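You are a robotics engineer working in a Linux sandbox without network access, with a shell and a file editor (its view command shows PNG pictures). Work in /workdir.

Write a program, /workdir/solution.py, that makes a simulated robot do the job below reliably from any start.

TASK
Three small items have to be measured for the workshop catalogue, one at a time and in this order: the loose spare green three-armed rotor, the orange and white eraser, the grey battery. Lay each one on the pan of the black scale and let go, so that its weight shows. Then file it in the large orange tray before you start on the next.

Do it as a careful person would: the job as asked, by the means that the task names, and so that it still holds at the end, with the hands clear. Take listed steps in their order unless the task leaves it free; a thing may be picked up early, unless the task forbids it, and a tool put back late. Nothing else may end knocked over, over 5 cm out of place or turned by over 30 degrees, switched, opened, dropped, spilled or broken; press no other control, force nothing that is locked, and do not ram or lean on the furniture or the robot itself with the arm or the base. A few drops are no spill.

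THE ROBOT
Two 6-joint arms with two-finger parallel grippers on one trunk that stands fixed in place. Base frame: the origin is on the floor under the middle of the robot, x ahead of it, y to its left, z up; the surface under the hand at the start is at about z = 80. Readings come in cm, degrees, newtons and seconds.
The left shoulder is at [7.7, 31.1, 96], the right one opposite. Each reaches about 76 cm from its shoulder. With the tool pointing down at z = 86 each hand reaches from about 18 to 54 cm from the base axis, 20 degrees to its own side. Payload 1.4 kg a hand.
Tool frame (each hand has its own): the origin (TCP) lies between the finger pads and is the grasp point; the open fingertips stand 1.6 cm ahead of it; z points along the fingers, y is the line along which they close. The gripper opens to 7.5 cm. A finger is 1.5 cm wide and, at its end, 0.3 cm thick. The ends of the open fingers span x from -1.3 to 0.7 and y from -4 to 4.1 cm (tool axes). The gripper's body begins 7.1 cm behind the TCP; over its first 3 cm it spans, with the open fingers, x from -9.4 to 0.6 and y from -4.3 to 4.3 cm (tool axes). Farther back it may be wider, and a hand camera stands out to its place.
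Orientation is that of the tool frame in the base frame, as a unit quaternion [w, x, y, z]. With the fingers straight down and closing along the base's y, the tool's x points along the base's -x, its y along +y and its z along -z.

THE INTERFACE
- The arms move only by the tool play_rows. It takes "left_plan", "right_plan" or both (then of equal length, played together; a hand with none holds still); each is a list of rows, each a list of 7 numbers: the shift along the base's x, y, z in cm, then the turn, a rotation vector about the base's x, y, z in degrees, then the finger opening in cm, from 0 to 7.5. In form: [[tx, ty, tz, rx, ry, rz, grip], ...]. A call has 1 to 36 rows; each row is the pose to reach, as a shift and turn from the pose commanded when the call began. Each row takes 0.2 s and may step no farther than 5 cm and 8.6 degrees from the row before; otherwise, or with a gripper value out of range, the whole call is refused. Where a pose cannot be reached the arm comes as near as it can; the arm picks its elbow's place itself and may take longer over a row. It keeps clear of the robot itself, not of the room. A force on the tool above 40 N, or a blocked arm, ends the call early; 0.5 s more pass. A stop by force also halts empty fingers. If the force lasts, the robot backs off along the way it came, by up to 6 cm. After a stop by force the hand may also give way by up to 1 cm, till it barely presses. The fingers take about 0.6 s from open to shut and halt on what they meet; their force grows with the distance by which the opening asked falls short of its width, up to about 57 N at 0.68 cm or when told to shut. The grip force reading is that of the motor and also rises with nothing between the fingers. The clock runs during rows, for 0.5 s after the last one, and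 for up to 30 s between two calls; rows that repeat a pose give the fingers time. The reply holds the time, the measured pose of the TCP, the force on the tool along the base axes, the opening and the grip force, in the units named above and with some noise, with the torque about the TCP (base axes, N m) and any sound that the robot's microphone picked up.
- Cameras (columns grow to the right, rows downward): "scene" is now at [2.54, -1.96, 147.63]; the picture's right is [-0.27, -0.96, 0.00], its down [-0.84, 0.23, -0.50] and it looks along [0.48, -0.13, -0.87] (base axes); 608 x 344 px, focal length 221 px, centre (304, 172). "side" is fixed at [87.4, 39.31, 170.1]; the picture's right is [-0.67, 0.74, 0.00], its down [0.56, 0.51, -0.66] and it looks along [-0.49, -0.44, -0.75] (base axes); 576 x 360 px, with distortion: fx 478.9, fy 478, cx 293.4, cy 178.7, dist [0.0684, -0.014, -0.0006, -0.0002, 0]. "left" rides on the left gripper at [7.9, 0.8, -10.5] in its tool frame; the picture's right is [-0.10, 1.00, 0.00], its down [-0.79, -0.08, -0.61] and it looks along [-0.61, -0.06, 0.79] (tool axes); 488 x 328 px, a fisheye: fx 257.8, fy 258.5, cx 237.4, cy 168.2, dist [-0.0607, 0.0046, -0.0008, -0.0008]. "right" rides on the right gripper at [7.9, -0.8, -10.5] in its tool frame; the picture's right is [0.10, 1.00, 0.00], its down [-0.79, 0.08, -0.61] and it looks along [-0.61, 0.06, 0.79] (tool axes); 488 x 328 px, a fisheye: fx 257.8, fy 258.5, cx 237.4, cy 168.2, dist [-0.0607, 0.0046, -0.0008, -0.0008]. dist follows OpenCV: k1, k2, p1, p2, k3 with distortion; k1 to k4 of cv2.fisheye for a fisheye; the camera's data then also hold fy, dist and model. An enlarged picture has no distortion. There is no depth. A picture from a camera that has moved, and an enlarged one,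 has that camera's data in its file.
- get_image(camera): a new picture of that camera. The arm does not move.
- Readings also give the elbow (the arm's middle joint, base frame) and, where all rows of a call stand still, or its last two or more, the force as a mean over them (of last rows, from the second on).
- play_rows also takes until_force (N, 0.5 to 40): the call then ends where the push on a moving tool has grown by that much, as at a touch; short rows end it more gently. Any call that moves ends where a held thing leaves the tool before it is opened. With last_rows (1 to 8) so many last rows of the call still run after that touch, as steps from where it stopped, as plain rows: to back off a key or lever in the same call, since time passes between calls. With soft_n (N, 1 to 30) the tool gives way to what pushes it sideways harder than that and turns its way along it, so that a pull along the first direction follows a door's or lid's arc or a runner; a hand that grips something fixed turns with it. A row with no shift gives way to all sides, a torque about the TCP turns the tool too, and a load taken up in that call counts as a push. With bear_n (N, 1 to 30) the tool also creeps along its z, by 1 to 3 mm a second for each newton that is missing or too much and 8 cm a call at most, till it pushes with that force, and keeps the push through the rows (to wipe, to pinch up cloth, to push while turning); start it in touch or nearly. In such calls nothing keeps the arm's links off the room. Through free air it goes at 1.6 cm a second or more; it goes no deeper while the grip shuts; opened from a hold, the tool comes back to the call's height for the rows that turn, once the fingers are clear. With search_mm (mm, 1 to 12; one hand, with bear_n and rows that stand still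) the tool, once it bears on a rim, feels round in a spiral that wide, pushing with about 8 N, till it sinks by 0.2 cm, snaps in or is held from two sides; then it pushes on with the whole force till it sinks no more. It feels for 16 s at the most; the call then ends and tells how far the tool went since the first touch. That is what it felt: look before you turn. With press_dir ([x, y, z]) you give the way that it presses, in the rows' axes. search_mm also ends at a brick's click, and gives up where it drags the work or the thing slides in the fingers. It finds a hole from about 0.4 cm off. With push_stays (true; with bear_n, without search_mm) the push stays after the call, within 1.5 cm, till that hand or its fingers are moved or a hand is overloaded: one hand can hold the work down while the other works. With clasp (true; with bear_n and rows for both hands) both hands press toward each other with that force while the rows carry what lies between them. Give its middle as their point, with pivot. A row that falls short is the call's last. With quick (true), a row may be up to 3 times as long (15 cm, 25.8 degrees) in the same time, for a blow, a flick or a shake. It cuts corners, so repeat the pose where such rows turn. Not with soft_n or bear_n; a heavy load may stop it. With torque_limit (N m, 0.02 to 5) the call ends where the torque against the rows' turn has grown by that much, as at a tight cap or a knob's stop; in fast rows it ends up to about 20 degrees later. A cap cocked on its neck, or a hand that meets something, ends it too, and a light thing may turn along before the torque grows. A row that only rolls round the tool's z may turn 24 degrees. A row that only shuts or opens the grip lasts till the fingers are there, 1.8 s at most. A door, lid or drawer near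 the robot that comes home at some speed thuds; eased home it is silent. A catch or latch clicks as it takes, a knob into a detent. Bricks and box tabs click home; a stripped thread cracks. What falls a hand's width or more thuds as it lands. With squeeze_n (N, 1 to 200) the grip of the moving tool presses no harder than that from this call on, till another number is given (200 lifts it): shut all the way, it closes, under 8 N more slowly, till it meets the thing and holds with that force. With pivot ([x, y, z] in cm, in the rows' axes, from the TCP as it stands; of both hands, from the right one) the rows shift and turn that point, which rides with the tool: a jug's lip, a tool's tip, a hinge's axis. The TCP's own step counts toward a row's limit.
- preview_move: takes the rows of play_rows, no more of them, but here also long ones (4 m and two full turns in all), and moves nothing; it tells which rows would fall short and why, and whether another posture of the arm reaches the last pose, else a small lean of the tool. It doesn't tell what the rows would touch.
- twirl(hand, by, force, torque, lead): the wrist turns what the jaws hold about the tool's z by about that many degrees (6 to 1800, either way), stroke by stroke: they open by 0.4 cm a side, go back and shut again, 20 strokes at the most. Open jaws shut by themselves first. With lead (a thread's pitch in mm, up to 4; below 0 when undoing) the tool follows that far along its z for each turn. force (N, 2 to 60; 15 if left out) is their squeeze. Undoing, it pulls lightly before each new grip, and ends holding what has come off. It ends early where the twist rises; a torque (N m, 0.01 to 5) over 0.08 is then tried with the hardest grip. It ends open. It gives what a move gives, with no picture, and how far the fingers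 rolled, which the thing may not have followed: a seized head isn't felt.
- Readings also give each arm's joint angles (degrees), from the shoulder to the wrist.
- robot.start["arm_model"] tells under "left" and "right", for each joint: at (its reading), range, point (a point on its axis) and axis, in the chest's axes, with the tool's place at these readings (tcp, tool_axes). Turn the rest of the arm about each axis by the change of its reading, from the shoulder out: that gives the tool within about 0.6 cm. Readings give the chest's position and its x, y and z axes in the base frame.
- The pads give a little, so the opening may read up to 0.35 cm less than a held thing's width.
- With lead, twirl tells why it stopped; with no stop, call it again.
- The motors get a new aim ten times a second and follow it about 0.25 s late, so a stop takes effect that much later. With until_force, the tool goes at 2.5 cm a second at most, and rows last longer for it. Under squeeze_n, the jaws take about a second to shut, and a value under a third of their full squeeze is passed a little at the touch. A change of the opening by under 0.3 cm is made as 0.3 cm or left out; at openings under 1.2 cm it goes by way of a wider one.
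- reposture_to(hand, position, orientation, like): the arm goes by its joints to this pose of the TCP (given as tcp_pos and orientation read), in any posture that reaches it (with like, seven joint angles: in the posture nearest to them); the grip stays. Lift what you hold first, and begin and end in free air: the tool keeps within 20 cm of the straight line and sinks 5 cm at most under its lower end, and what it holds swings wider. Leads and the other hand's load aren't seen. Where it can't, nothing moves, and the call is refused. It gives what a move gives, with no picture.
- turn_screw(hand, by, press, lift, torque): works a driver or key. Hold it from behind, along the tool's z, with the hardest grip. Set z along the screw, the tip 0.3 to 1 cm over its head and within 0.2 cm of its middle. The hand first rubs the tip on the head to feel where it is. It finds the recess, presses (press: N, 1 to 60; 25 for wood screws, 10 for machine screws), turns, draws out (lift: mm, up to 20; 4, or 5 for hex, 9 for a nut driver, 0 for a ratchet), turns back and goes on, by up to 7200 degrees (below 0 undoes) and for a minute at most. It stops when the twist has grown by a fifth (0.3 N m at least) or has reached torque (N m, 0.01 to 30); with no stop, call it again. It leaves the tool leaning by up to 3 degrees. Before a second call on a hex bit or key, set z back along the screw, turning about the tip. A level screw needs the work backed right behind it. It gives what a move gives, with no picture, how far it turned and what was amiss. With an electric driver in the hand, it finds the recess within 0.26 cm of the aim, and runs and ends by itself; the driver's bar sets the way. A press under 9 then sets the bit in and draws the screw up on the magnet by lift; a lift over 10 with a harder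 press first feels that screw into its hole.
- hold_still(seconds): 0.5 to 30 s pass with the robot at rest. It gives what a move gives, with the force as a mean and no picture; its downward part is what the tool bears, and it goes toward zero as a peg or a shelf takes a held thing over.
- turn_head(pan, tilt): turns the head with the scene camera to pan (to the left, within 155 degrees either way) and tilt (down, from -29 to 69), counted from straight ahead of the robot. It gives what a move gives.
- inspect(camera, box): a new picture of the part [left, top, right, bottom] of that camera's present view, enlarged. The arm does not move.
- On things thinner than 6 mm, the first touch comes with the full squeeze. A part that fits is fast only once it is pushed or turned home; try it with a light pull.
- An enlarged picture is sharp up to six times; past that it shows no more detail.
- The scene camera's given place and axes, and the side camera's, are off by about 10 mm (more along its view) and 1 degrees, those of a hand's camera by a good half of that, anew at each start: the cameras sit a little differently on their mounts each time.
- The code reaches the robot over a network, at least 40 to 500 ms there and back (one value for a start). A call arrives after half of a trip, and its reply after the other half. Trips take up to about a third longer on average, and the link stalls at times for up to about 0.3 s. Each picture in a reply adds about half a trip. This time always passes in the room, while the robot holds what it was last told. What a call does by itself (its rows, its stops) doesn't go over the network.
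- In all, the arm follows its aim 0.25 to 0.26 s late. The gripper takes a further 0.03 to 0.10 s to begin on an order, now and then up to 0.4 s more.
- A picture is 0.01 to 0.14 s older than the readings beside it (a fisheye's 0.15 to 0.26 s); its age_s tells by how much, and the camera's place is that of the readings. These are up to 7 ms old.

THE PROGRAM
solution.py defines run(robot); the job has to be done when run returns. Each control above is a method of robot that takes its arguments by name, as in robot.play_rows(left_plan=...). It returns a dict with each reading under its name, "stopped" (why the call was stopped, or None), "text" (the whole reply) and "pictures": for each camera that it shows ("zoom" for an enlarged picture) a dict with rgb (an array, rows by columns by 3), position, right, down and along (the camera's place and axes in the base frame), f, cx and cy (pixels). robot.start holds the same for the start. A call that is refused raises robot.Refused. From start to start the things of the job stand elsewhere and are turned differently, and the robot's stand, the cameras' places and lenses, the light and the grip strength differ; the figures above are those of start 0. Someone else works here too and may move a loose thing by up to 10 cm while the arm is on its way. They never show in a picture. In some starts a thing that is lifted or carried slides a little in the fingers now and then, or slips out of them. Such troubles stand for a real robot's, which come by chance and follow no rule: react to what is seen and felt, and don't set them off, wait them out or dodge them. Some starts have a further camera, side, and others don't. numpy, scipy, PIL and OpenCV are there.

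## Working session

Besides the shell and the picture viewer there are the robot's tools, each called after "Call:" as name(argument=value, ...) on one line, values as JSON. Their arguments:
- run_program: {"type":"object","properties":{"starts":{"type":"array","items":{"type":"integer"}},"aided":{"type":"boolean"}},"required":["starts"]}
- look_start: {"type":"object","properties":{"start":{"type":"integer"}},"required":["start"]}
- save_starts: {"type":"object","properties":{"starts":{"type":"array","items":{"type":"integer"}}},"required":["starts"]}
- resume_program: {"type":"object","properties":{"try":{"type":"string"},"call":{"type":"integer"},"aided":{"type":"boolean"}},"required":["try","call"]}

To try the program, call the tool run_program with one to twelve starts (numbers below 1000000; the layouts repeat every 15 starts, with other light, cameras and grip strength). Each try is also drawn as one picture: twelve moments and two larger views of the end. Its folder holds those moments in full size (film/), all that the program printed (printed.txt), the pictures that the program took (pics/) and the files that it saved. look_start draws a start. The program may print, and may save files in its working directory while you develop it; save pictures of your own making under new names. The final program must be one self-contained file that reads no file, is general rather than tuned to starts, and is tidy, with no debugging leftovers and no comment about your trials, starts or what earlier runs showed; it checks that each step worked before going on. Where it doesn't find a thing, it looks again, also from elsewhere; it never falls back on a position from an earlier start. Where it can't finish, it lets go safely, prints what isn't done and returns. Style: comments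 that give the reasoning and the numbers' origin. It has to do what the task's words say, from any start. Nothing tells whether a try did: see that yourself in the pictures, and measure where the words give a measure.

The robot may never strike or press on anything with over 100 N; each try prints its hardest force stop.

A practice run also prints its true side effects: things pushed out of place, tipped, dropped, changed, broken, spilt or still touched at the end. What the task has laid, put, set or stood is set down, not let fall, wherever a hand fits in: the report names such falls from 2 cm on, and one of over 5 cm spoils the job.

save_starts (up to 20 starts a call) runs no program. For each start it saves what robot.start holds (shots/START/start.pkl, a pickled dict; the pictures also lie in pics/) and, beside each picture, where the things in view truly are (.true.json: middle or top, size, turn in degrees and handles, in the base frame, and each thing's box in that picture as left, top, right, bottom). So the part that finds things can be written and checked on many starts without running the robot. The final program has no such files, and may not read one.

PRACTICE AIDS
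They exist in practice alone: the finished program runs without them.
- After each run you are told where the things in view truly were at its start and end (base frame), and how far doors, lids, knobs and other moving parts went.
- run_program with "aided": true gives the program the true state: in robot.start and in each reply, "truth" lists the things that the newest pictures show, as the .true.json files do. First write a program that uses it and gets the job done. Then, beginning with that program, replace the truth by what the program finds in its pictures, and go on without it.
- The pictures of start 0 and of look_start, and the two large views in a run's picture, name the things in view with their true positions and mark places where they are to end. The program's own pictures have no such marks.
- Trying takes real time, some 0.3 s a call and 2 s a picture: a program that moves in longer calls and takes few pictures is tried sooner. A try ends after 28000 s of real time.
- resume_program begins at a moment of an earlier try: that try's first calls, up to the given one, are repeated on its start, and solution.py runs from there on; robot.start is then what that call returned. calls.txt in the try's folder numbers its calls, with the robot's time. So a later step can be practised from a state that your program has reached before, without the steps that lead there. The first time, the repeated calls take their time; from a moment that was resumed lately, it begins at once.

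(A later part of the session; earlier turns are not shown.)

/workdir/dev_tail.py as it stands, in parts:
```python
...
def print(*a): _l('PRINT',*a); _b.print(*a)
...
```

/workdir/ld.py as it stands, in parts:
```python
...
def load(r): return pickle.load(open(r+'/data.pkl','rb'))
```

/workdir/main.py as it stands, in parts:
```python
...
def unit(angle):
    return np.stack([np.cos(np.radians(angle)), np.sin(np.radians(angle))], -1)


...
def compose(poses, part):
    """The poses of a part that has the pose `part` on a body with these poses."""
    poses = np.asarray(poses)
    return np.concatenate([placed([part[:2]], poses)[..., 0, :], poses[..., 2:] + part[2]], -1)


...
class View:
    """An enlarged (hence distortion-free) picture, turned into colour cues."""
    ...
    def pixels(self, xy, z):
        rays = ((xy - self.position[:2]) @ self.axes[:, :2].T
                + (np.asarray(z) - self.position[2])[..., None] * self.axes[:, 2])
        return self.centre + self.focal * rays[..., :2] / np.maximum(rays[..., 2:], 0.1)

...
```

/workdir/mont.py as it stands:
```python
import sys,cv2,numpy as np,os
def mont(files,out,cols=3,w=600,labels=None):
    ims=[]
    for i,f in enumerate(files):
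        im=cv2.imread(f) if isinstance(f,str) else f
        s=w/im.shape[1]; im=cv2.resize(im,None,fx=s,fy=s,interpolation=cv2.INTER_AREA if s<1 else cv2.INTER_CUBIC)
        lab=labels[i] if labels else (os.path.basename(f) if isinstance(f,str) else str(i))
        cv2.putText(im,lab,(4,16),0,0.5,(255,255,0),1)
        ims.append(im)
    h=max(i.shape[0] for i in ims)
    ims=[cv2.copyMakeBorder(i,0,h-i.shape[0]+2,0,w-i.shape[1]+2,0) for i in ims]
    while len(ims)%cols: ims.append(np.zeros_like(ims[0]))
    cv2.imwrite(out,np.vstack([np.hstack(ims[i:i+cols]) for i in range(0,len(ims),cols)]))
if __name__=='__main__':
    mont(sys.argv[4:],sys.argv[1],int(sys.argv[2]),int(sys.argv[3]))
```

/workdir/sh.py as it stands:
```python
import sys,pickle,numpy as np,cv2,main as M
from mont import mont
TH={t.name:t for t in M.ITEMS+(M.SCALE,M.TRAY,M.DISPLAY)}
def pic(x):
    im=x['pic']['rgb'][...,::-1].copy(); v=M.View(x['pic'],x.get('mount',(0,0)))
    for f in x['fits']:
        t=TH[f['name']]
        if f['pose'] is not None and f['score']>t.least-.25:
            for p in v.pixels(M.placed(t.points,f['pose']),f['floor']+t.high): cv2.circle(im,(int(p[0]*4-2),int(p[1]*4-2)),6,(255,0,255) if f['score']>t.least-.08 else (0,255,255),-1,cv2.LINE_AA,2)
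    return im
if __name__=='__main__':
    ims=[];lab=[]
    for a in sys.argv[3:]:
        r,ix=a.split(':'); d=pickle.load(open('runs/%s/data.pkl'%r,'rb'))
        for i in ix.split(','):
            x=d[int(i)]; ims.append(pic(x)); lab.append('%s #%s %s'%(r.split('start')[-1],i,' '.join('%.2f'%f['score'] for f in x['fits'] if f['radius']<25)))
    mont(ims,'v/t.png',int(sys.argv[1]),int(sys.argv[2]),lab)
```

Call:
run_program(starts=[16,17,18,20,21,23,24,26,29], aided=true)

```text
start 16: the program ran to its end; ended at 458 s after 314 calls; force stops 0; side effects: none; picture: runs/009_start16/film.png
truly, at the start (base frame, cm): spare printed rotor without magnets middle [50.5, 24.5, 80.5], turned -8.0 degrees; bench scale pan top [47.3, -6.0, 81.8], turned -90.0 degrees; orange block tray top [50.0, -28.5, 80.2], turned 159.0 degrees; eraser middle [53.3, 12.5, 80.6], turned 143.0 degrees; grey battery middle [35.9, 14.3, 80.5], turned 79.0 degrees; bench scale tare button middle [36.9, -11.5, 81.9], slid to -0.0 (shut 0.0, open 0.2); bench scale middle [45.5, -6.0, 80.9], turned -90.0 degrees; orange block tray middle [50.0, -28.5, 80.8], turned 159.0 degrees; pencil middle [57.8, 49.5, 80.4], turned -85.0 degrees; blue ball middle [64.3, 4.5, 81.1], turned -90.0 degrees; green ball middle [63.8, 7.0, 81.1], turned -90.0 degrees; yellow release key middle [68.6, -6.1, 83.8], slid to -0.0 (shut 0.0, open 0.5); wooden ball dish middle [65.5, 6.0, 81.1], turned -90.0 degrees
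truly, at the end (base frame, cm): spare printed rotor without magnets middle [54.0, -31.1, 80.7], turned -122.0 degrees; bench scale pan top [47.3, -6.0, 81.8], turned -90.0 degrees; orange block tray top [50.0, -30.1, 80.2], turned 161.0 degrees; eraser middle [50.5, -27.9, 80.8], turned 180.0 degrees; grey battery middle [45.7, -32.3, 80.7], turned -3.0 degrees; pencil middle [57.8, 49.5, 80.4], turned -85.0 degrees; orange block tray middle [50.0, -30.1, 80.8], turned 161.0 degrees; bench scale tare button middle [36.9, -11.5, 81.9], slid to -0.0 (shut 0.0, open 0.2)
truly, parts that move: bench scale tare button slides from 0 (shut) to 2 (open) mm: -0 at the start, -0 to -0 on the way, -0 at the end; yellow release key slides from 0 (shut) to 5 (open) mm: -0 at the start, -0 to -0 on the way, -0 at the end; test key slides from 0 (shut) to 3 (open) mm: -0 at the start, -0 to -0 on the way, -0 at the end; green lever turns from 0 (shut) to 360 (open) degrees: -0 at the start, -0 to -0 on the way, -0 at the end; lift switch slides from 0 (shut) to 5 (open) mm: 0 at the start, 0 to 0 on the way, 0 at the end
All three items are weighed and filed.

start 17: the program ran to its end; ended at 411 s after 273 calls; force stops 0; side effects: none; picture: runs/009_start17/film.png
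truly, at the start (base frame, cm): spare printed rotor without magnets middle [41.9, 16.7, 80.5], turned -21.0 degrees; bench scale pan top [37.3, -10.7, 81.8], turned -90.0 degrees; orange block tray top [36.4, -45.3, 80.2], turned -64.0 degrees; eraser middle [32.2, 6.3, 80.6], turned -81.0 degrees; grey battery middle [24.7, 13.8, 80.5], turned 83.0 degrees; bench scale tare button middle [26.9, -16.2, 81.9], slid to -0.0 (shut 0.0, open 0.2); bench scale middle [35.5, -10.7, 80.9], turned -90.0 degrees; pencil middle [47.8, 44.5, 80.4], turned -85.0 degrees; orange block tray middle [36.4, -45.3, 80.8], turned -64.0 degrees; green lever middle [60.0, -30.0, 85.8], turned to -0.0 degrees (shut 0.0, open 360.0); yellow release key middle [58.6, -11.1, 83.8], slid to -0.0 (shut 0.0, open 0.5); medium rail middle [60.0, -21.0, 81.8], turned -90.0 degrees; ball lift middle [60.0, -30.1, 85.6], turned -90.0 degrees; start tile middle [60.0, -12.0, 82.5], turned -90.0 degrees; riser block middle [60.0, -12.0, 80.6], turned -150.0 degrees; black wire middle [59.3, -34.4, 81.1]
truly, at the end (base frame, cm): spare printed rotor without magnets middle [38.3, -46.7, 80.7], turned -89.0 degrees; bench scale pan top [37.3, -10.7, 81.8], turned -90.0 degrees; orange block tray top [36.9, -44.8, 80.2], turned -64.0 degrees; eraser middle [35.6, -39.7, 80.8], turned -179.0 degrees; grey battery middle [34.4, -43.8, 80.7], turned -44.0 degrees; orange block tray middle [36.9, -44.8, 80.8], turned -64.0 degrees; pencil middle [47.8, 44.5, 80.4], turned -85.0 degrees; catch tile middle [60.0, -54.0, 88.6], turned -90.0 degrees; riser block middle [60.0, -54.0, 87.6], turned -30.0 degrees; riser block middle [60.0, -54.0, 86.6], turned -90.0 degrees; riser block middle [60.0, -54.0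, 85.6], turned -90.0 degrees; long rail middle [60.0, -42.0, 89.1], turned -90.0 degrees; riser block middle [60.0, -54.0, 84.6], turned -90.0 degrees; riser block middle [60.0, -54.0, 83.6], turned -30.0 degrees; riser block middle [60.0, -54.0, 82.6], turned -30.0 degrees; riser block middle [60.0, -54.0, 81.6], turned 90.0 degrees
truly, parts that move: bench scale tare button slides from 0 (shut) to 2 (open) mm: -0 at the start, -0 to -0 on the way, -0 at the end; green lever turns from 0 (shut) to 360 (open) degrees: -0 at the start, -0 to -0 on the way, -0 at the end; yellow release key slides from 0 (shut) to 5 (open) mm: -0 at the start, -0 to -0 on the way, -0 at the end; test key slides from 0 (shut) to 3 (open) mm: -0 at the start, -0 to -0 on the way, -0 at the end
All three items are weighed and filed.

start 18: the program ran to its end; ended at 391 s after 288 calls; force stops 0; side effects: none; picture: runs/009_start18/film.png
truly, at the start (base frame, cm): spare printed rotor without magnets middle [38.5, 23.1, 80.5], turned -26.0 degrees; bench scale pan top [39.0, 5.0, 81.8], turned -90.0 degrees; orange block tray top [41.1, -29.0, 80.2], turned -105.0 degrees; eraser middle [31.2, 22.0, 80.6], turned -90.0 degrees; grey battery middle [29.4, 33.0, 80.5], turned -110.0 degrees; bench scale tare button middle [28.6, -0.5, 81.9], slid to -0.0 (shut 0.0, open 0.2); bench scale middle [37.2, 5.0, 80.9], turned -90.0 degrees; orange battery middle [54.4, 32.3, 80.7], turned -86.0 degrees; green ball middle [55.5, 18.0, 81.1], turned -90.0 degrees; orange block tray middle [41.1, -29.0, 80.8], turned -105.0 degrees; blue ball middle [56.0, 15.5, 81.1], turned -90.0 degrees; yellow battery tray middle [56.2, 30.0, 80.5], turned -84.0 degrees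; wooden ball dish middle [57.2, 17.0, 81.1], turned -90.0 degrees; silver ball middle [58.1, 18.4, 81.1], turned -90.0 degrees; orange battery middle [57.5, 32.3, 80.7], turned -98.0 degrees; red ball middle [58.6, 15.7, 81.1], turned -90.0 degrees
truly, at the end (base frame, cm): spare printed rotor without magnets middle [42.0, -31.7, 80.7], turned -122.0 degrees; bench scale pan top [39.0, 5.0, 81.8], turned -90.0 degrees; orange block tray top [41.1, -29.0, 80.2], turned -105.0 degrees; eraser middle [43.4, -23.2, 80.8], turned -16.0 degrees; grey battery middle [39.4, -26.4, 80.7], turned 179.0 degrees; pencil middle [52.8, 54.5, 80.4], turned -85.0 degrees; orange block tray middle [41.1, -29.0, 80.8], turned -105.0 degrees; orange battery middle [54.4, 32.3, 80.7], turned -86.0 degrees; red release key middle [63.1, -57.1, 83.3], slid to -0.0 (shut 0.0, open 0.5); orange battery middle [57.5, 32.3, 80.7], turned -98.0 degrees; catch tile middle [65.0, -44.0, 88.6], turned -90.0 degrees; yellow battery tray middle [56.2, 30.0, 80.5], turned -84.0 degrees; riser block middle [65.0, -44.0, 87.6], turned -30.0 degrees; riser block middle [65.0, -44.0, 86.6], turned -90.0 degrees; riser block middle [65.0, -44.0, 85.6], turned -90.0 degrees; riser block middle [65.0, -44.0, 84.6], turned -90.0 degrees
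truly, parts that move: bench scale tare button slides from 0 (shut) to 2 (open) mm: -0 at the start, -0 to -0 on the way, -0 at the end; yellow release key slides from 0 (shut) to 5 (open) mm: -0 at the start, -0 to -0 on the way, -0 at the end; red release key slides from 0 (shut) to 5 (open) mm: -0 at the start, -0 to -0 on the way, -0 at the end; test key slides from 0 (shut) to 3 (open) mm: -0 at the start, -0 to -0 on the way, -0 at the end; green lever turns from 0 (shut) to 360 (open) degrees: -0 at the start, -0 to -0 on the way, -0 at the end
Looking again: the rotor is gone from under the hand.
All three items are weighed and filed.

start 20: the program ran to its end; ended at 424 s after 287 calls; force stops 0; side effects: none; picture: runs/009_start20/film.png
truly, at the start (base frame, cm): spare printed rotor without magnets middle [49.1, 17.6, 80.5], turned 120.0 degrees; bench scale pan top [48.1, 0.0, 81.8], turned -90.0 degrees; orange block tray top [44.8, -27.0, 80.2], turned -56.0 degrees; eraser middle [39.2, 12.9, 80.6], turned 124.0 degrees; grey battery middle [40.8, 29.3, 80.5], turned 126.0 degrees; bench scale tare button middle [37.7, -5.5, 81.9], slid to -0.0 (shut 0.0, open 0.2); bench scale middle [46.3, 0.0, 80.9], turned -90.0 degrees; orange block tray middle [44.8, -27.0, 80.8], turned -56.0 degrees; yellow release key middle [63.6, -6.1, 83.8], slid to -0.0 (shut 0.0, open 0.5); pencil middle [52.8, 49.5, 80.4], turned -85.0 degrees; start tile middle [65.0, -7.0, 82.5], turned -90.0 degrees; riser block middle [65.0, -7.0, 80.6], turned -150.0 degrees; medium rail middle [65.0, -16.0, 81.8], turned -90.0 degrees; green lever middle [65.0, -25.0, 85.8], turned to -0.0 degrees (shut 0.0, open 360.0); ball lift middle [65.0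, -25.1, 85.6], turned -90.0 degrees; gold ball middle [65.0, -25.0, 81.4], turned -90.0 degrees
truly, at the end (base frame, cm): spare printed rotor without magnets middle [46.5, -29.0, 80.7], turned 58.0 degrees; bench scale pan top [48.1, 0.0, 81.8], turned -90.0 degrees; orange block tray top [44.9, -27.0, 80.2], turned -56.0 degrees; eraser middle [41.1, -22.0, 80.8], turned -166.0 degrees; grey battery middle [41.7, -24.9, 80.7], turned 151.0 degrees; pencil middle [52.8, 49.5, 80.4], turned -85.0 degrees; orange block tray middle [44.9, -27.0, 80.8], turned -56.0 degrees; catch tile middle [65.0, -49.0, 88.6], turned -90.0 degrees; riser block middle [65.0, -49.0, 87.6], turned -30.0 degrees; riser block middle [65.0, -49.0, 86.6], turned -90.0 degrees; riser block middle [65.0, -49.0, 85.6], turned -90.0 degrees; riser block middle [65.0, -49.0, 84.6], turned -90.0 degrees; red release key middle [63.2, -62.1, 83.3], slid to -0.0 (shut 0.0, open 0.5); riser block middle [65.0, -49.0, 83.6], turned -30.0 degrees; riser block middle [65.0, -49.0, 82.6], turned -30.0 degrees; riser block middle [65.0, -49.0, 81.6], turned 90.0 degrees
truly, parts that move: bench scale tare button slides from 0 (shut) to 2 (open) mm: -0 at the start, -0 to -0 on the way, -0 at the end; yellow release key slides from 0 (shut) to 5 (open) mm: -0 at the start, -0 to -0 on the way, -0 at the end; green lever turns from 0 (shut) to 360 (open) degrees: -0 at the start, -0 to -0 on the way, -0 at the end; red release key slides from 0 (shut) to 5 (open) mm: -0 at the start, -0 to -0 on the way, -0 at the end; test key slides from 0 (shut) to 3 (open) mm: -0 at the start, -0 to -0 on the way, -0 at the end; teal release key slides from 0 (shut) to 5 (open) mm: -0 at the start, -0 to -0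 on the way, -0 at the end
All three items are weighed and filed.

start 21: the program ran to its end; ended at 363 s after 262 calls; force stops 0; side effects: none; picture: runs/009_start21/film.png
truly, at the start (base frame, cm): spare printed rotor without magnets middle [41.9, 17.3, 80.5], turned -100.0 degrees; bench scale pan top [37.3, -6.2, 81.8], turned -90.0 degrees; orange block tray top [38.4, -37.0, 80.2], turned -18.0 degrees; eraser middle [26.2, 18.4, 80.6], turned -92.0 degrees; grey battery middle [34.0, 24.5, 80.5], turned 133.0 degrees; bench scale tare button middle [26.9, -11.7, 81.9], slid to -0.0 (shut 0.0, open 0.2); bench scale middle [35.5, -6.2, 80.9], turned -90.0 degrees; orange battery middle [52.7, 21.1, 80.7], turned -86.0 degrees; yellow battery tray middle [54.5, 18.8, 80.5], turned -84.0 degrees; orange battery middle [55.8, 21.1, 80.7], turned -98.0 degrees; green ball middle [53.8, 6.8, 81.1], turned -90.0 degrees; blue ball middle [54.3, 4.3, 81.1], turned -90.0 degrees; silver ball middle [56.4, 7.2, 81.1], turned -90.0 degrees; wooden ball dish middle [55.5, 5.8, 81.1], turned -90.0 degrees; red ball middle [56.9, 4.5, 81.1], turned -90.0 degrees; yellow release key middle [58.6, -6.1, 83.8], slid to -0.0 (shut 0.0, open 0.5)
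truly, at the end (base frame, cm): spare printed rotor without magnets middle [34.2, -33.7, 80.7], turned 168.0 degrees; bench scale pan top [37.3, -6.2, 81.8], turned -90.0 degrees; orange block tray top [38.2, -36.5, 80.2], turned -19.0 degrees; eraser middle [42.0, -38.4, 80.8], turned -12.0 degrees; grey battery middle [34.8, -37.3, 80.7], turned -162.0 degrees; orange block tray middle [38.2, -36.5, 80.8], turned -19.0 degrees; pencil middle [47.8, 49.5, 80.4], turned -85.0 degrees; catch tile middle [60.0, -49.0, 88.6], turned -90.0 degrees; riser block middle [60.0, -49.0, 87.6], turned -30.0 degrees; riser block middle [60.0, -49.0, 86.6], turned -90.0 degrees; riser block middle [60.0, -49.0, 85.6], turned -90.0 degrees; riser block middle [60.0, -49.0, 84.6], turned -90.0 degrees; red release key middle [58.1, -62.1, 83.3], slid to -0.0 (shut 0.0, open 0.5); riser block middle [60.0, -49.0, 83.6], turned -30.0 degrees; riser block middle [60.0, -49.0, 82.6], turned -30.0 degrees; riser block middle [60.0, -49.0, 81.6], turned 90.0 degrees
truly, parts that move: bench scale tare button slides from 0 (shut) to 2 (open) mm: -0 at the start, -0 to -0 on the way, -0 at the end; yellow release key slides from 0 (shut) to 5 (open) mm: -0 at the start, -0 to -0 on the way, -0 at the end; red release key slides from 0 (shut) to 5 (open) mm: -0 at the start, -0 to -0 on the way, -0 at the end; test key slides from 0 (shut) to 3 (open) mm: -0 at the start, -0 to -0 on the way, -0 at the end; green lever turns from 0 (shut) to 360 (open) degrees: -0 at the start, -0 to -0 on the way, -0 at the end
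All three items are weighed and filed.

start 23: the program ran to its end; ended at 400 s after 266 calls; force stops 0; side effects: none; picture: runs/009_start23/film.png
truly, at the start (base frame, cm): spare printed rotor without magnets middle [37.4, 30.7, 80.5], turned -42.0 degrees; bench scale pan top [39.8, 0.0, 81.8], turned -90.0 degrees; orange block tray top [44.7, -33.5, 80.2], turned -137.0 degrees; eraser middle [39.1, 11.9, 80.6], turned 160.0 degrees; grey battery middle [48.9, 19.3, 80.5], turned -105.0 degrees; bench scale tare button middle [29.4, -5.5, 81.9], slid to -0.0 (shut 0.0, open 0.2); bench scale middle [38.0, 0.0, 80.9], turned -90.0 degrees; orange battery middle [55.2, 27.3, 80.7], turned -86.0 degrees; green ball middle [56.3, 13.0, 81.1], turned -90.0 degrees; yellow battery tray middle [57.0, 25.0, 80.5], turned -84.0 degrees; blue ball middle [56.8, 10.5, 81.1], turned -90.0 degrees; wooden ball dish middle [58.0, 12.0, 81.1], turned -90.0 degrees; orange battery middle [58.3, 27.3, 80.7], turned -98.0 degrees; silver ball middle [58.9, 13.4, 81.1], turned -90.0 degrees; red ball middle [59.4, 10.7, 81.1], turned -90.0 degrees; orange block tray middle [44.7, -33.5, 80.8], turned -137.0 degrees
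truly, at the end (base frame, cm): spare printed rotor without magnets middle [41.6, -35.0, 80.7], turned -136.0 degrees; bench scale pan top [39.8, 0.0, 81.8], turned -90.0 degrees; orange block tray top [44.7, -33.4, 80.2], turned -137.0 degrees; eraser middle [47.3, -30.0, 80.8], turned 179.0 degrees; grey battery middle [46.6, -34.2, 80.7], turned -166.0 degrees; orange block tray middle [44.7, -33.4, 80.8], turned -137.0 degrees; pencil middle [52.8, 49.5, 80.4], turned -85.0 degrees; catch tile middle [65.0, -49.0, 88.6], turned -90.0 degrees; riser block middle [65.0, -49.0, 87.6], turned -30.0 degrees; riser block middle [65.0, -49.0, 86.6], turned -90.0 degrees; riser block middle [65.0, -49.0, 85.6], turned -90.0 degrees; red release key middle [63.1, -62.1, 83.3], slid to -0.0 (shut 0.0, open 0.5); riser block middle [65.0, -49.0, 84.6], turned -90.0 degrees; riser block middle [65.0, -49.0, 83.6], turned -30.0 degrees; orange battery middle [55.2, 27.3, 80.7], turned -86.0 degrees; riser block middle [65.0, -49.0, 82.6], turned -30.0 degrees
truly, parts that move: bench scale tare button slides from 0 (shut) to 2 (open) mm: -0 at the start, -0 to -0 on the way, -0 at the end; yellow release key slides from 0 (shut) to 5 (open) mm: -0 at the start, -0 to -0 on the way, -0 at the end; red release key slides from 0 (shut) to 5 (open) mm: -0 at the start, -0 to -0 on the way, -0 at the end; test key slides from 0 (shut) to 3 (open) mm: -0 at the start, -0 to -0 on the way, -0 at the end; green lever turns from 0 (shut) to 360 (open) degrees: -0 at the start, -0 to -0 on the way, -0 at the end
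All three items are weighed and filed.

start 24: the program ran to its end; ended at 371 s after 266 calls; force stops 0; side effects: none; picture: runs/009_start24/film.png
truly, at the start (base frame, cm): spare printed rotor without magnets middle [46.4, 23.9, 80.5], turned 131.0 degrees; bench scale pan top [42.3, 3.3, 81.8], turned -90.0 degrees; orange block tray top [46.5, -29.7, 80.2], turned 120.0 degrees; eraser middle [31.9, 22.1, 80.6], turned 140.0 degrees; grey battery middle [36.0, 31.7, 80.5], turned 152.0 degrees; bench scale tare button middle [31.9, -2.2, 81.9], slid to -0.0 (shut 0.0, open 0.2); bench scale middle [40.5, 3.3, 80.9], turned -90.0 degrees; pencil middle [52.8, 49.5, 80.4], turned -85.0 degrees; orange block tray middle [46.5, -29.7, 80.8], turned 120.0 degrees; yellow release key middle [63.6, -6.1, 83.8], slid to -0.0 (shut 0.0, open 0.5); blue ball middle [59.3, 13.8, 81.1], turned -90.0 degrees; green ball middle [58.8, 16.3, 81.1], turned -90.0 degrees; start tile middle [65.0, -7.0, 82.5], turned -90.0 degrees; riser block middle [65.0, -7.0, 80.6], turned -150.0 degrees; wooden ball dish middle [60.5, 15.3, 81.1], turned -90.0 degrees; red ball middle [61.9, 14.0, 81.1], turned -90.0 degrees
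truly, at the end (base frame, cm): spare printed rotor without magnets middle [42.8, -26.2, 80.7], turned 0.0 degrees; bench scale pan top [42.3, 3.3, 81.8], turned -90.0 degrees; orange block tray top [46.7, -29.3, 80.2], turned 120.0 degrees; eraser middle [49.3, -32.4, 80.8], turned -178.0 degrees; grey battery middle [47.7, -28.2, 80.7], turned 152.0 degrees; pencil middle [52.8, 49.5, 80.4], turned -85.0 degrees; orange block tray middle [46.7, -29.3, 80.8], turned 120.0 degrees; catch tile middle [65.0, -49.0, 88.6], turned -90.0 degrees; riser block middle [65.0, -49.0, 87.6], turned -30.0 degrees; riser block middle [65.0, -49.0, 86.6], turned -90.0 degrees; riser block middle [65.0, -49.0, 85.6], turned -90.0 degrees; riser block middle [65.0, -49.0, 84.6], turned -90.0 degrees; red release key middle [63.1, -62.1, 83.3], slid to -0.0 (shut 0.0, open 0.5); riser block middle [65.0, -49.0, 83.6], turned -30.0 degrees; riser block middle [65.0, -49.0, 82.6], turned -30.0 degrees; orange battery middle [57.7, 30.6, 80.7], turned -86.0 degrees
truly, parts that move: bench scale tare button slides from 0 (shut) to 2 (open) mm: -0 at the start, -0 to -0 on the way, -0 at the end; yellow release key slides from 0 (shut) to 5 (open) mm: -0 at the start, -0 to -0 on the way, -0 at the end; red release key slides from 0 (shut) to 5 (open) mm: -0 at the start, -0 to -0 on the way, -0 at the end; test key slides from 0 (shut) to 3 (open) mm: -0 at the start, -0 to -0 on the way, -0 at the end; green lever turns from 0 (shut) to 360 (open) degrees: -0 at the start, -0 to -0 on the way, -0 at the end
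All three items are weighed and filed.

start 26: the program ran to its end; ended at 387 s after 275 calls; force stops 0; side effects: none; picture: runs/009_start26/film.png
truly, at the start (base frame, cm): spare printed rotor without magnets middle [36.8, 26.6, 80.5], turned 85.0 degrees; bench scale pan top [40.5, 0.0, 81.8], turned -90.0 degrees; orange block tray top [36.0, -23.4, 80.2], turned 140.0 degrees; eraser middle [35.4, 13.8, 80.6], turned 166.0 degrees; grey battery middle [46.3, 26.5, 80.5], turned 9.0 degrees; bench scale tare button middle [30.1, -5.5, 81.9], slid to -0.0 (shut 0.0, open 0.2); bench scale middle [38.7, 0.0, 80.9], turned -90.0 degrees; orange block tray middle [36.0, -23.4, 80.8], turned 140.0 degrees; orange battery middle [55.9, 27.3, 80.7], turned -86.0 degrees; yellow battery tray middle [57.7, 25.0, 80.5], turned -84.0 degrees; yellow release key middle [58.6, -6.1, 83.8], slid to -0.0 (shut 0.0, open 0.5); orange battery middle [59.0, 27.3, 80.7], turned -98.0 degrees; blue ball middle [57.5, 10.5, 81.1], turned -90.0 degrees; wooden ball dish middle [58.7, 12.0, 81.1], turned -90.0 degrees; silver ball middle [59.6, 13.4, 81.1], turned -90.0 degrees; start tile middle [60.0, -7.0, 82.5], turned -90.0 degrees
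truly, at the end (base frame, cm): spare printed rotor without magnets middle [31.3, -22.5, 80.7], turned 14.0 degrees; bench scale pan top [40.5, 0.0, 81.8], turned -90.0 degrees; orange block tray top [36.0, -23.3, 80.2], turned 140.0 degrees; eraser middle [39.1, -25.3, 80.8], turned -178.0 degrees; grey battery middle [35.7, -21.7, 80.7], turned 1.0 degrees; pencil middle [47.8, 49.5, 80.4], turned -85.0 degrees; orange block tray middle [36.0, -23.3, 80.8], turned 140.0 degrees; catch tile middle [60.0, -49.0, 88.6], turned -90.0 degrees; riser block middle [60.0, -49.0, 87.6], turned -30.0 degrees; riser block middle [60.0, -49.0, 86.6], turned -90.0 degrees; riser block middle [60.0, -49.0, 85.6], turned -90.0 degrees; riser block middle [60.0, -49.0, 84.6], turned -90.0 degrees; riser block middle [60.0, -49.0, 83.6], turned -30.0 degrees; red release key middle [58.1, -62.1, 83.3], slid to -0.0 (shut 0.0, open 0.5); riser block middle [60.0, -49.0, 82.6], turned -30.0 degrees; riser block middle [60.0, -49.0, 81.6], turned 90.0 degrees
truly, parts that move: bench scale tare button slides from 0 (shut) to 2 (open) mm: -0 at the start, -0 to -0 on the way, -0 at the end; yellow release key slides from 0 (shut) to 5 (open) mm: -0 at the start, -0 to -0 on the way, -0 at the end; green lever turns from 0 (shut) to 360 (open) degrees: -0 at the start, -0 to -0 on the way, -0 at the end; red release key slides from 0 (shut) to 5 (open) mm: -0 at the start, -0 to -0 on the way, -0 at the end; test key slides from 0 (shut) to 3 (open) mm: -0 at the start, -0 to -0 on the way, -0 at the end
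Looking again: the rotor is gone from under the hand.
All three items are weighed and filed.

start 29: the program ran to its end; ended at 368 s after 255 calls; force stops 0; side effects: none; picture: runs/009_start29/film.png
truly, at the start (base frame, cm): spare printed rotor without magnets middle [45.5, 18.4, 80.5], turned -158.0 degrees; bench scale pan top [47.3, 0.7, 81.8], turned -90.0 degrees; orange block tray top [48.5, -17.6, 80.2], turned -172.0 degrees; eraser middle [37.8, 16.6, 80.6], turned -83.0 degrees; grey battery middle [35.2, 26.9, 80.5], turned 109.0 degrees; bench scale tare button middle [36.9, -4.8, 81.9], slid to -0.0 (shut 0.0, open 0.2); bench scale middle [45.5, 0.7, 80.9], turned -90.0 degrees; orange block tray middle [48.5, -17.6, 80.8], turned -172.0 degrees; orange battery middle [62.7, 28.0, 80.7], turned -86.0 degrees; green ball middle [63.8, 13.7, 81.1], turned -90.0 degrees; blue ball middle [64.3, 11.2, 81.1], turned -90.0 degrees; yellow battery tray middle [64.5, 25.7, 80.5], turned -84.0 degrees; yellow release key middle [68.6, -1.1, 83.8], slid to -0.0 (shut 0.0, open 0.5); wooden ball dish middle [65.5, 12.7, 81.1], turned -90.0 degrees; silver ball middle [66.4, 14.1, 81.1], turned -90.0 degrees
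truly, at the end (base frame, cm): spare printed rotor without magnets middle [44.6, -16.0, 80.7], turned -162.0 degrees; bench scale pan top [47.3, 0.7, 81.8], turned -90.0 degrees; orange block tray top [48.1, -17.4, 80.2], turned -173.0 degrees; eraser middle [52.0, -17.3, 80.8], turned 17.0 degrees; grey battery middle [47.1, -19.5, 80.7], turned -103.0 degrees; pencil middle [57.8, 54.5, 80.4], turned -85.0 degrees; orange block tray middle [48.1, -17.4, 80.8], turned -173.0 degrees; red release key middle [68.1, -57.1, 83.3], slid to -0.0 (shut 0.0, open 0.5)
truly, parts that move: bench scale tare button slides from 0 (shut) to 2 (open) mm: -0 at the start, -0 to -0 on the way, -0 at the end; yellow release key slides from 0 (shut) to 5 (open) mm: -0 at the start, -0 to -0 on the way, -0 at the end; red release key slides from 0 (shut) to 5 (open) mm: -0 at the start, -0 to -0 on the way, -0 at the end; test key slides from 0 (shut) to 3 (open) mm: -0 at the start, -0 to -0 on the way, -0 at the end; green lever turns from 0 (shut) to 360 (open) degrees: -0 at the start, -0 to -0 on the way, -0 at the end
All three items are weighed and filed.
```

```bash
cd /workdir; cut -c1-200 runs/009_start16/log.txt | grep -v "^ *[0-9.]* \{8\}"
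```

```text
  13.4    grip 0.0 -> 0.0 z 94.19
  13.4 calibrate left True [-0.25, 0.01] #0
  20.3    grip 0.0 -> 0.1 z 94.08
  20.3 calibrate right True [0.1, 0.22] #1
  24.1 search 8.1s call 15 {'scale': 0.89, 'tray': 1.0, 'rotor': 1.0, 'eraser': 0.93, 'battery': 1.0}
  24.1 PLAN 0.8s rotor scale cost 0.68 left lean 15 hold [-1.0, 1.73, 300.0] margin 1.4 spot [46.01, -5.0, 15.0] local [1.8, 0.0, 15.01]
  38.5    find rotor left #5 1.18 [50.6, 24.74, 55.28] d [0.34, -0.33, 3.42]
  41.4    find rotor left #6 1.0 [50.56, 24.76, 58.05] d [-0.04, 0.02, 2.77]
  53.1    landed [0.01, 0.08, 3.27] z -0.07 elbow 93.4
  53.1    find rotor left #7 0.89 [51.04, 24.64, 55.95] d [0.48, -0.12, -2.1]
  56.6    grip 0.0 -> 0.69 z 79.93
  59.4    picked offset [0.78, -0.43, 0.0] sag -0.07 tip [48.03, 24.95, 84.11] true [49.9, 24.7, 84.5, -8.0, 2.0]
  67.2    find scale scene #8 1.03 [44.39, -4.96, 0.36] d [0.18, 0.04, 0.36]
  78.2    landed [-0.21, -0.0, 0.21] z 0.25 elbow 50.5
  79.7    grip 2.29 -> 2.31 z 82.05
  86.4 search 8.3s call 57 {'scale': 1.07, 'tray': 1.18, 'rotor': 1.18, 'eraser': 1.1, 'battery': 1.18}
  86.4    find display scene #12 1.18 [35.95, -5.03, 0.04] d [0.25, -0.07, 0.24]
  86.4    weight shows True
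  86.4 PLAN 0.5s rotor tray cost 0.62 right lean 15 hold [-1.0, -1.73, 420.0] margin 1.4 spot [52.05, -29.37, 300.0] local [-4.0, 1.0, 140.7]
 102.0    find rotor right #13 1.18 [47.32, -6.4, 14.03] d [0.37, -0.51, 1.87]
 105.0    find rotor right #14 1.0 [47.6, -6.73, 12.17] d [0.28, -0.33, -1.86]
 115.5    landed [0.04, 0.06, -2.59] z 0.17 elbow 75.6
 115.5    find rotor right #15 0.88 [47.46, -6.43, 14.52] d [-0.15, 0.31, 2.35]
 118.9    grip 0.0 -> 0.69 z 81.96
 122.8    picked offset [1.28, -0.96, 0.0] sag 0.17 tip [46.68, -8.83, 84.12] true [46.6, -6.2, 84.3, -48.0, 2.0]
 130.4    find tray scene #16 1.06 [48.84, -27.07, 159.79] d [0.18, -0.05, 0.49]
 142.4    landed [0.03, 0.01, 0.23] z 0.14 elbow 85.7
 143.9    grip 2.29 -> 2.31 z 80.33
 149.9 search 8.6s call 101 {'scale': 1.08, 'tray': 1.18, 'rotor': 1.18, 'eraser': 1.1, 'battery': 1.18}
 149.9 PLAN 0.9s eraser scale cost 3.09 left lean 22 hold [0.0, 0.0, 180.0] margin 1.4 spot [46.03, -3.99, 180.0] local [1.8, 1.0, -179.94]
 165.4    find eraser left #20 1.1 [53.09, 12.54, 147.81] d [0.05, -0.26, 5.6]
 168.3    find eraser left #21 1.11 [53.26, 12.55, 146.5] d [0.18, 0.01, -1.31]
 180.0    landed [-0.03, 0.01, -0.79] z 0.0 elbow 77.0
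 180.0    find eraser left #22 1.16 [53.24, 12.68, 146.25] d [-0.02, 0.13, -0.25]
 183.2    grip 0.0 -> 2.15 z 79.98
 186.2    picked offset [0.99, -0.55, 0.0] sag 0.0 tip [52.6, 12.78, 84.14] true [52.5, 12.5, 84.7, 144.0, 2.0]
 192.0    find scale scene #23 0.99 [44.29, -4.98, -0.02] d [0.06, 0.01, 0.03]
 201.9    landed [-0.57, 0.37, -0.22] z 0.42 elbow 50.8
 203.4    grip 3.75 -> 3.73 z 82.18
 210.4 search 8.4s call 141 {'scale': 1.07, 'tray': 1.18, 'rotor': 1.18, 'eraser': 1.11, 'battery': 1.18}
 210.4    find display scene #27 1.18 [35.95, -5.03, 0.08] d [0.22, -0.03, 0.17]
 210.4    weight shows True
 210.4 PLAN 0.6s eraser tray cost 0.94 right lean 15 hold [0.0, 0.0, 180.0] margin 1.4 spot [45.31, -24.84, 180.0] local [4.0, -1.0, 20.39]
 226.0    find eraser right #28 1.18 [47.07, -5.56, 179.59] d [-0.4, -0.3, 4.82]
 230.1    find eraser right #29 1.18 [47.22, -5.54, 180.55] d [0.15, 0.02, 0.96]
 241.8    landed [-0.01, 0.01, 1.13] z 0.2 elbow 70.8
 241.8    find eraser right #30 1.17 [47.31, -5.66, 180.23] d [0.09, -0.11, -0.32]
 245.1    grip 0.0 -> 2.15 z 81.99
 247.6    picked offset [1.12, -1.36, 0.0] sag 0.2 tip [46.81, -5.98, 84.02] true [46.7, -5.9, 84.3, 176.0, 2.0]
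 253.4    find tray scene #31 0.9 [48.9, -27.3, 159.81] d [0.19, -0.13, 0.19]
 266.5    landed [-0.17, -0.04, -0.26] z 0.12 elbow 101.6
 268.0    grip 3.75 -> 3.73 z 80.32
 273.9 search 8.5s call 186 {'scale': 1.11, 'tray': 1.18, 'rotor': 1.18, 'eraser': 0.95, 'battery': 1.18}
 273.9 PLAN 0.4s eraser tray cost 1.05 right lean 15 hold [1.0, 0.0, 0.0] margin 1.4 spot [45.38, -25.55, 0.0] local [4.0, -1.0, -160.47]
 287.9    find eraser right #35 1.03 [42.67, -26.37, -3.09] d [-0.11, -0.71, 4.04]
 290.8    find eraser right #36 1.02 [42.59, -26.56, -2.22] d [-0.08, -0.19, 0.87]
 301.4    landed [-0.16, 0.01, 1.24] z 0.1 elbow 108.8
 301.4    find eraser right #37 1.01 [42.47, -26.57, -0.47] d [-0.12, -0.01, 1.75]
 304.6    grip 0.0 -> 2.15 z 80.29
 307.2    picked offset [0.97, -1.87, 0.0] sag 0.1 tip [43.12, -26.58, 84.21] true [46.1, -26.7, 84.6, 178.0, 2.0]
 310.4    find tray scene #38 0.84 [48.96, -28.05, 160.79] d [0.15, -0.22, 0.32]
 323.4    landed [-0.34, 0.0, 0.0] z 0.12 elbow 98.4
 324.9    grip 3.75 -> 3.73 z 80.33
 330.9 search 8.5s call 226 {'scale': 1.1, 'tray': 1.18, 'rotor': 1.18, 'eraser': 0.95, 'battery': 1.18}
 330.9 PLAN 0.5s battery scale cost 2.38 right lean 22 hold [0.0, 0.0, 0.0] margin 1.4 spot [46.03, -5.06, 0.0] local [1.8, 0.0, 0.6]
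 347.1    find battery right #42 1.18 [36.11, 14.86, 81.89] d [-0.04, 1.16, 3.33]
 350.0    find battery right #43 1.18 [36.13, 15.07, 82.29] d [0.02, 0.21, 0.4]
 360.6    landed [0.02, 0.02, 0.7] z 0.49 elbow 56.0
 360.6    find battery right #44 1.18 [36.1, 14.81, 81.48] d [-0.03, -0.25, -0.81]
 363.7    grip 0.0 -> 0.92 z 80.47
 366.3    picked offset [1.07, -0.25, 0.0] sag 0.49 tip [35.87, 14.72, 84.44] true [35.7, 14.0, 84.5, 78.0, 2.0]
 373.9    find scale scene #45 1.02 [44.33, -4.96, 0.64] d [0.1, 0.09, 1.24]
 388.2    landed [-0.14, -0.14, 0.13] z 0.3 elbow 84.2
 389.7    grip 2.52 -> 2.51 z 82.12
 396.1 search 7.6s call 270 {'scale': 1.11, 'tray': 1.18, 'rotor': 1.18, 'eraser': 0.95, 'battery': 1.18}
 396.1    find display scene #49 1.18 [35.95, -5.05, -0.06] d [0.21, -0.08, 0.24]
 396.1    weight shows True
 396.1 PLAN 0.2s battery tray cost 0.65 right lean 15 hold [0.0, 0.0, 0.0] margin 1.4 spot [44.87, -30.46, 0.0] local [3.0, 3.0, -161.5]
 410.3    find battery right #50 1.18 [46.55, -6.11, 0.47] d [-0.46, 0.11, 3.64]
 413.2    find battery right #51 1.18 [46.72, -5.94, -2.16] d [0.17, 0.16, -2.63]
 424.8    landed [-0.18, -0.15, -2.1] z 0.24 elbow 71.5
 424.8    find battery right #52 1.06 [47.19, -5.98, 0.57] d [0.47, -0.04, 2.73]
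 428.0    grip 0.0 -> 0.92 z 82.02
 430.4    picked offset [1.3, -1.12, 0.0] sag 0.24 tip [46.26, -6.13, 84.04] true [46.2, -6.2, 84.2, -3.0, 2.0]
 437.8    find tray scene #53 0.97 [48.84, -28.66, 161.12] d [0.17, -0.09, -0.38]
 449.6    landed [0.01, 0.01, -0.23] z 0.15 elbow 104.7
 451.2    grip 2.52 -> 2.51 z 80.34
 456.9 search 6.8s call 314 {'scale': 1.1, 'tray': 1.18, 'rotor': 1.18, 'eraser': 0.95, 'battery': 1.18}
 456.9 PRINT All three items are weighed and filed.
```

View /workdir/runs/009_start16/film.png

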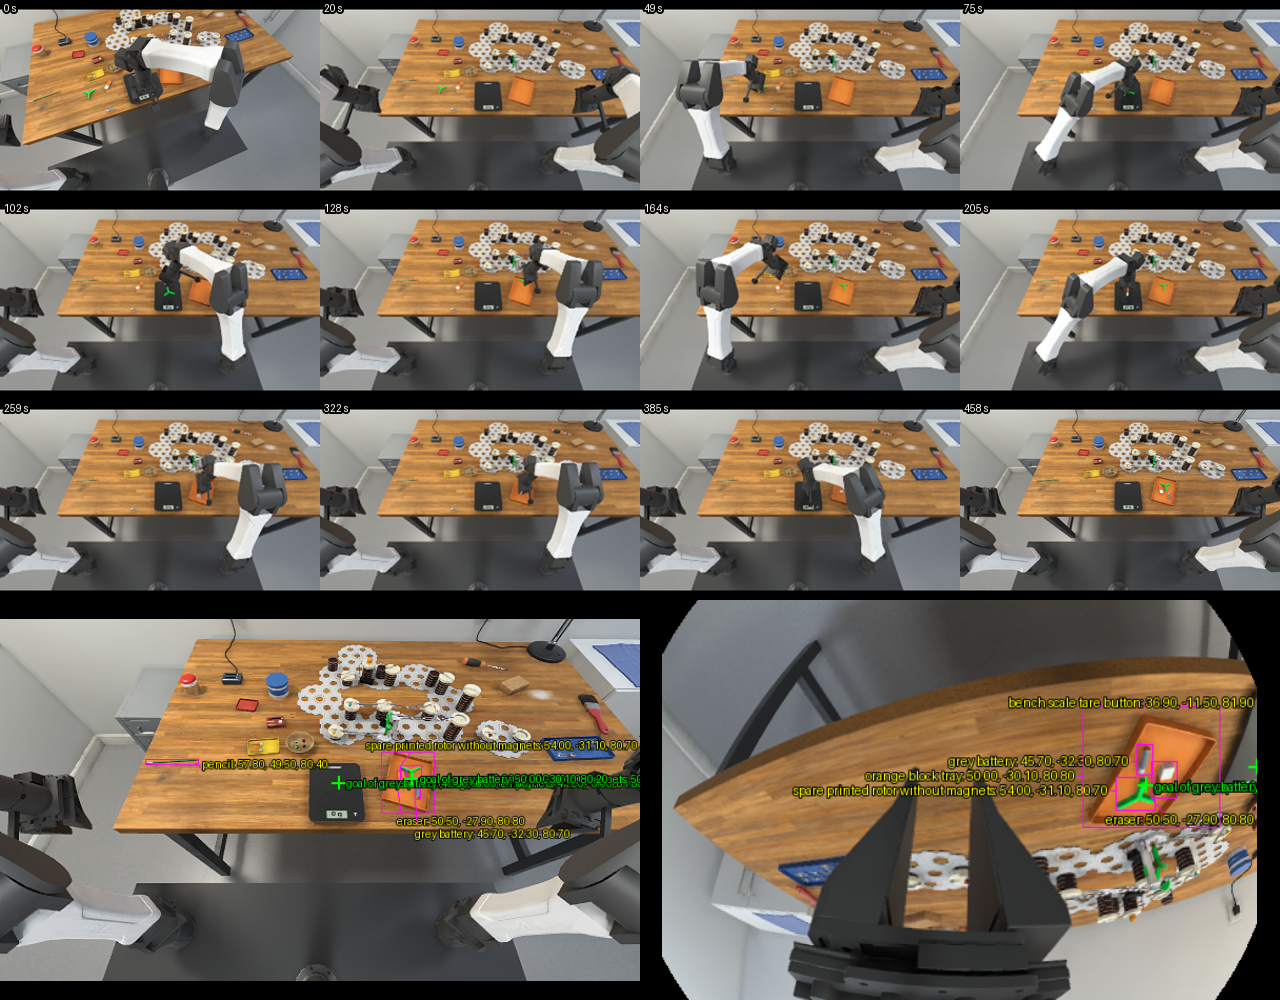

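```bash
cd /workdir && grep -A3 "273.9 search\|330.9 search" runs/009_start16/log.txt | cut -c1-170; python3 sh.py 3 600 009_start16:33,34,40,35,36,37
```

```text
 273.9 search 8.5s call 186 {'scale': 1.11, 'tray': 1.18, 'rotor': 1.18, 'eraser': 0.95, 'battery': 1.18}
 273.9        rotor [52.2, -29.51, 57.95] vs known [0.07, -0.53, 1.4] true [54.0, -30.4, 80.7, -123.0, 0.0]
 273.9        eraser [41.5, -24.7, 352.87] vs known [-3.81, 0.14, 172.87] true [46.7, -26.4, 80.8, 177.0, 0.0]
 273.9        battery [35.03, 15.06, 78.38] vs known [-0.0, -0.01, -0.37] true [35.9, 14.3, 80.5, 79.0, 0.0]
--
 330.9 search 8.5s call 226 {'scale': 1.1, 'tray': 1.18, 'rotor': 1.18, 'eraser': 0.95, 'battery': 1.18}
 330.9        rotor [52.2, -30.18, 58.53] vs known [0.0, -0.68, 0.57] true [54.0, -31.1, 80.7, -122.0, 0.0]
 330.9        eraser [45.2, -26.44, -1.79] vs known [-0.18, -0.89, -1.79] true [50.5, -27.9, 80.8, 180.0, 0.0]
 330.9        battery [35.03, 15.06, 78.56] vs known [0.0, -0.0, 0.18] true [35.9, 14.3, 80.5, 79.0, 0.0]
```

View /workdir/v/t.png

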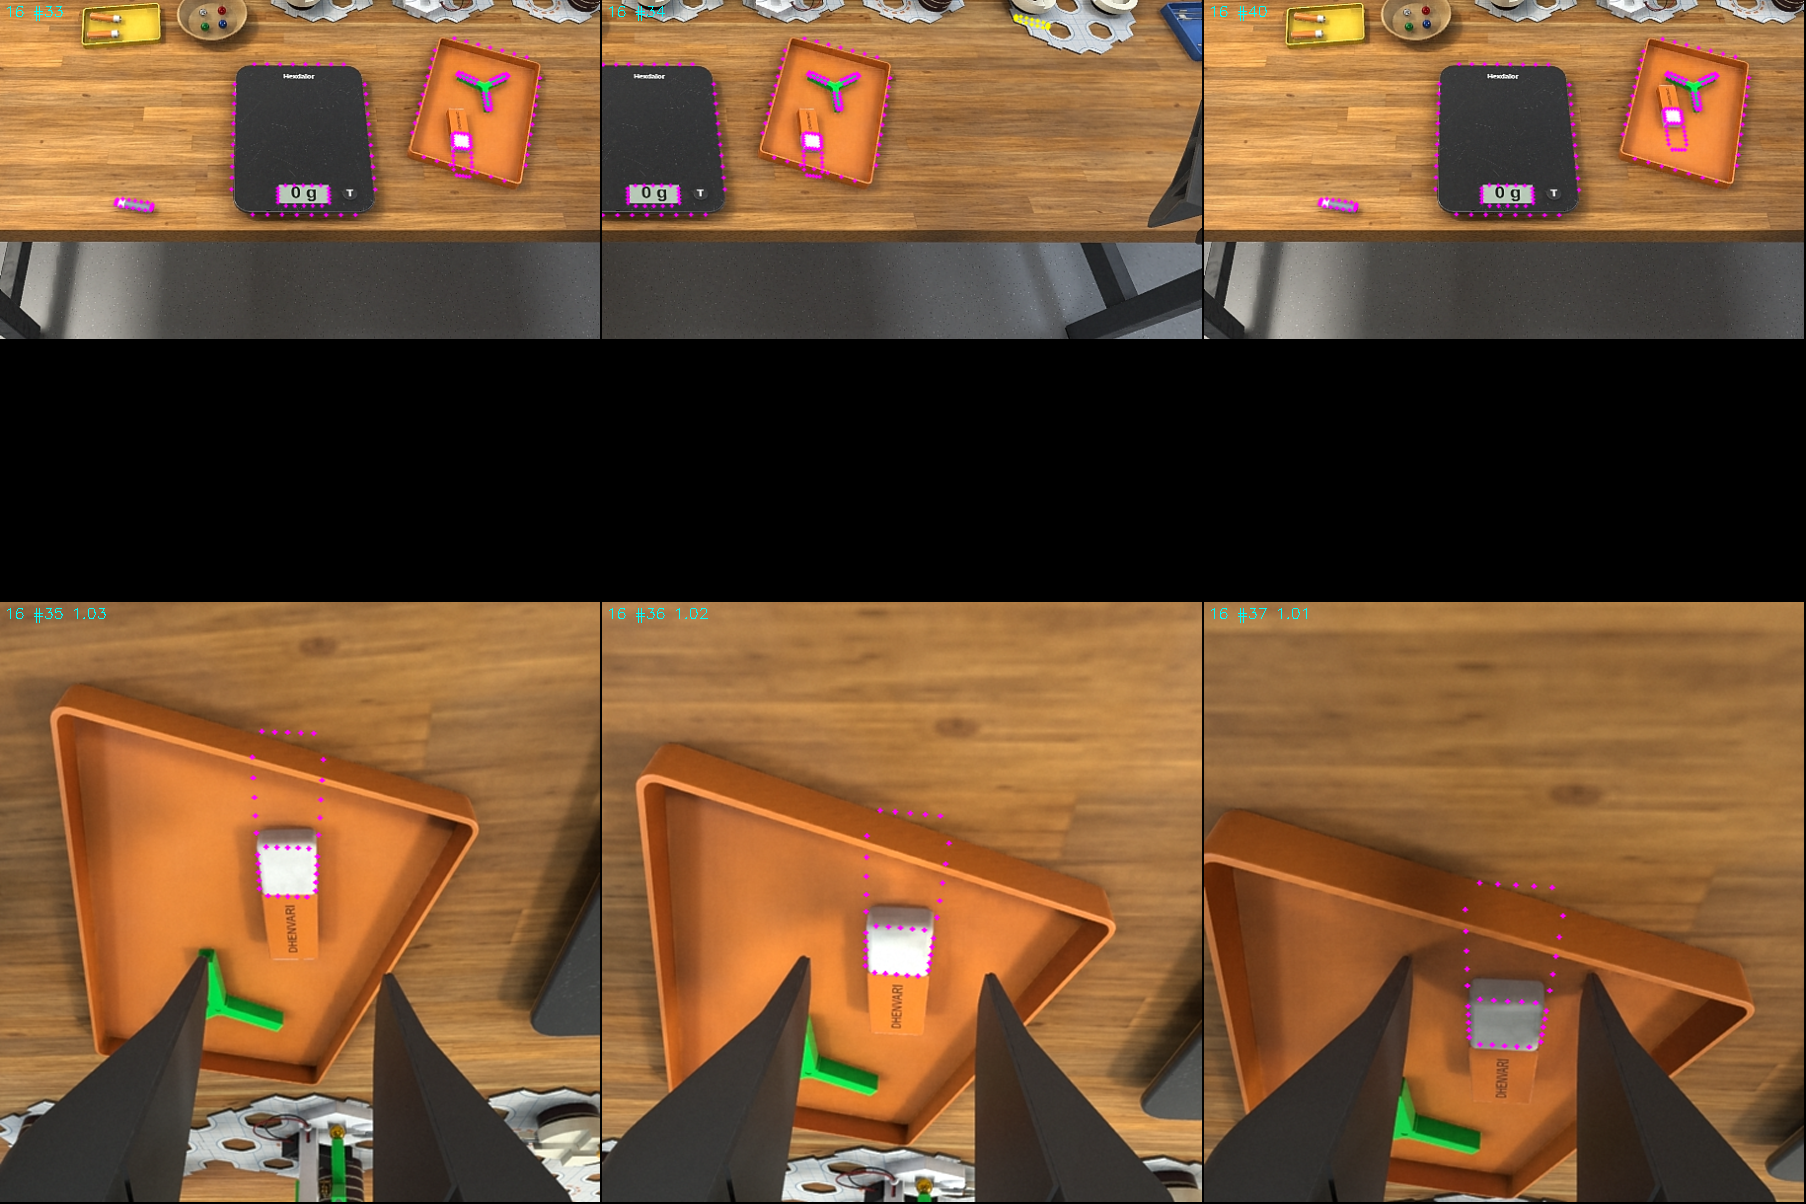

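```bash
cd /workdir && cat > er_data.py <<'E'
# crops of the eraser from all logged runs, with the true yaw
import glob,pickle,numpy as np,main as M
out=[]
for r in sorted(glob.glob('runs/0*/data.pkl')):
    if int(r[5:8])<7: continue
    D=pickle.load(open(r,'rb')); last=None
    for i,x in enumerate(D):
        T={t['name']:t for t in x['truth'] or []}
        for f in x['fits']:
            if f['name']!='eraser' or f['pose'] is None or f['score']<.75 or 'eraser' not in T: continue
            t=T['eraser']; c=np.array(t.get('centre') or t['top'])
            white=M.compose(f['pose'],(2,0,0))[:2]
            if np.linalg.norm(white-(c[:2]+2*M.unit(t['yaw'])))>5: continue
            key=(x['cam'],tuple(np.round(c)),round(t['yaw']/5))
            if x['cam']=='scene' and key==last: continue
            last=key
            where='pan' if c[2]>82 else 'tray' if c[2]>80.7 else 'bench'
            out.append(dict(run=r.split('/')[1],i=i,cam=x['cam'],pic=x['pic'],mount=x.get('mount',(0,0)),white=white,yaw=t['yaw'],floor=f['floor'],where=where))
pickle.dump(out,open('er.pkl','wb'))
from collections import Counter; print(Counter((o['cam']=='scene',o['where']) for o in out))
import cv2; from mont import mont
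ims=[];lab=[]
for o in out:
    if o['where']=='tray' and o['cam']=='scene':
        c=M.View(o['pic']).pixels(o['white']-2*M.unit(o['yaw']),np.array(81.)).astype(int)
        p=np.pad(o['pic']['rgb'],((40,40),(40,40),(0,0)))
        ims.append(p[c[1]:c[1]+80,c[0]:c[0]+80,::-1].copy()); lab.append(o['run'][4:]+':%d'%o['i'])
mont(ims[:28],'v/t.png',7,240,lab[:28])
E
python3 er_data.py
```

```text
Counter({(False, 'bench'): 77, (False, 'pan'): 55, (True, 'tray'): 24, (True, 'bench'): 23, (True, 'pan'): 18, (False, 'tray'): 3})
```

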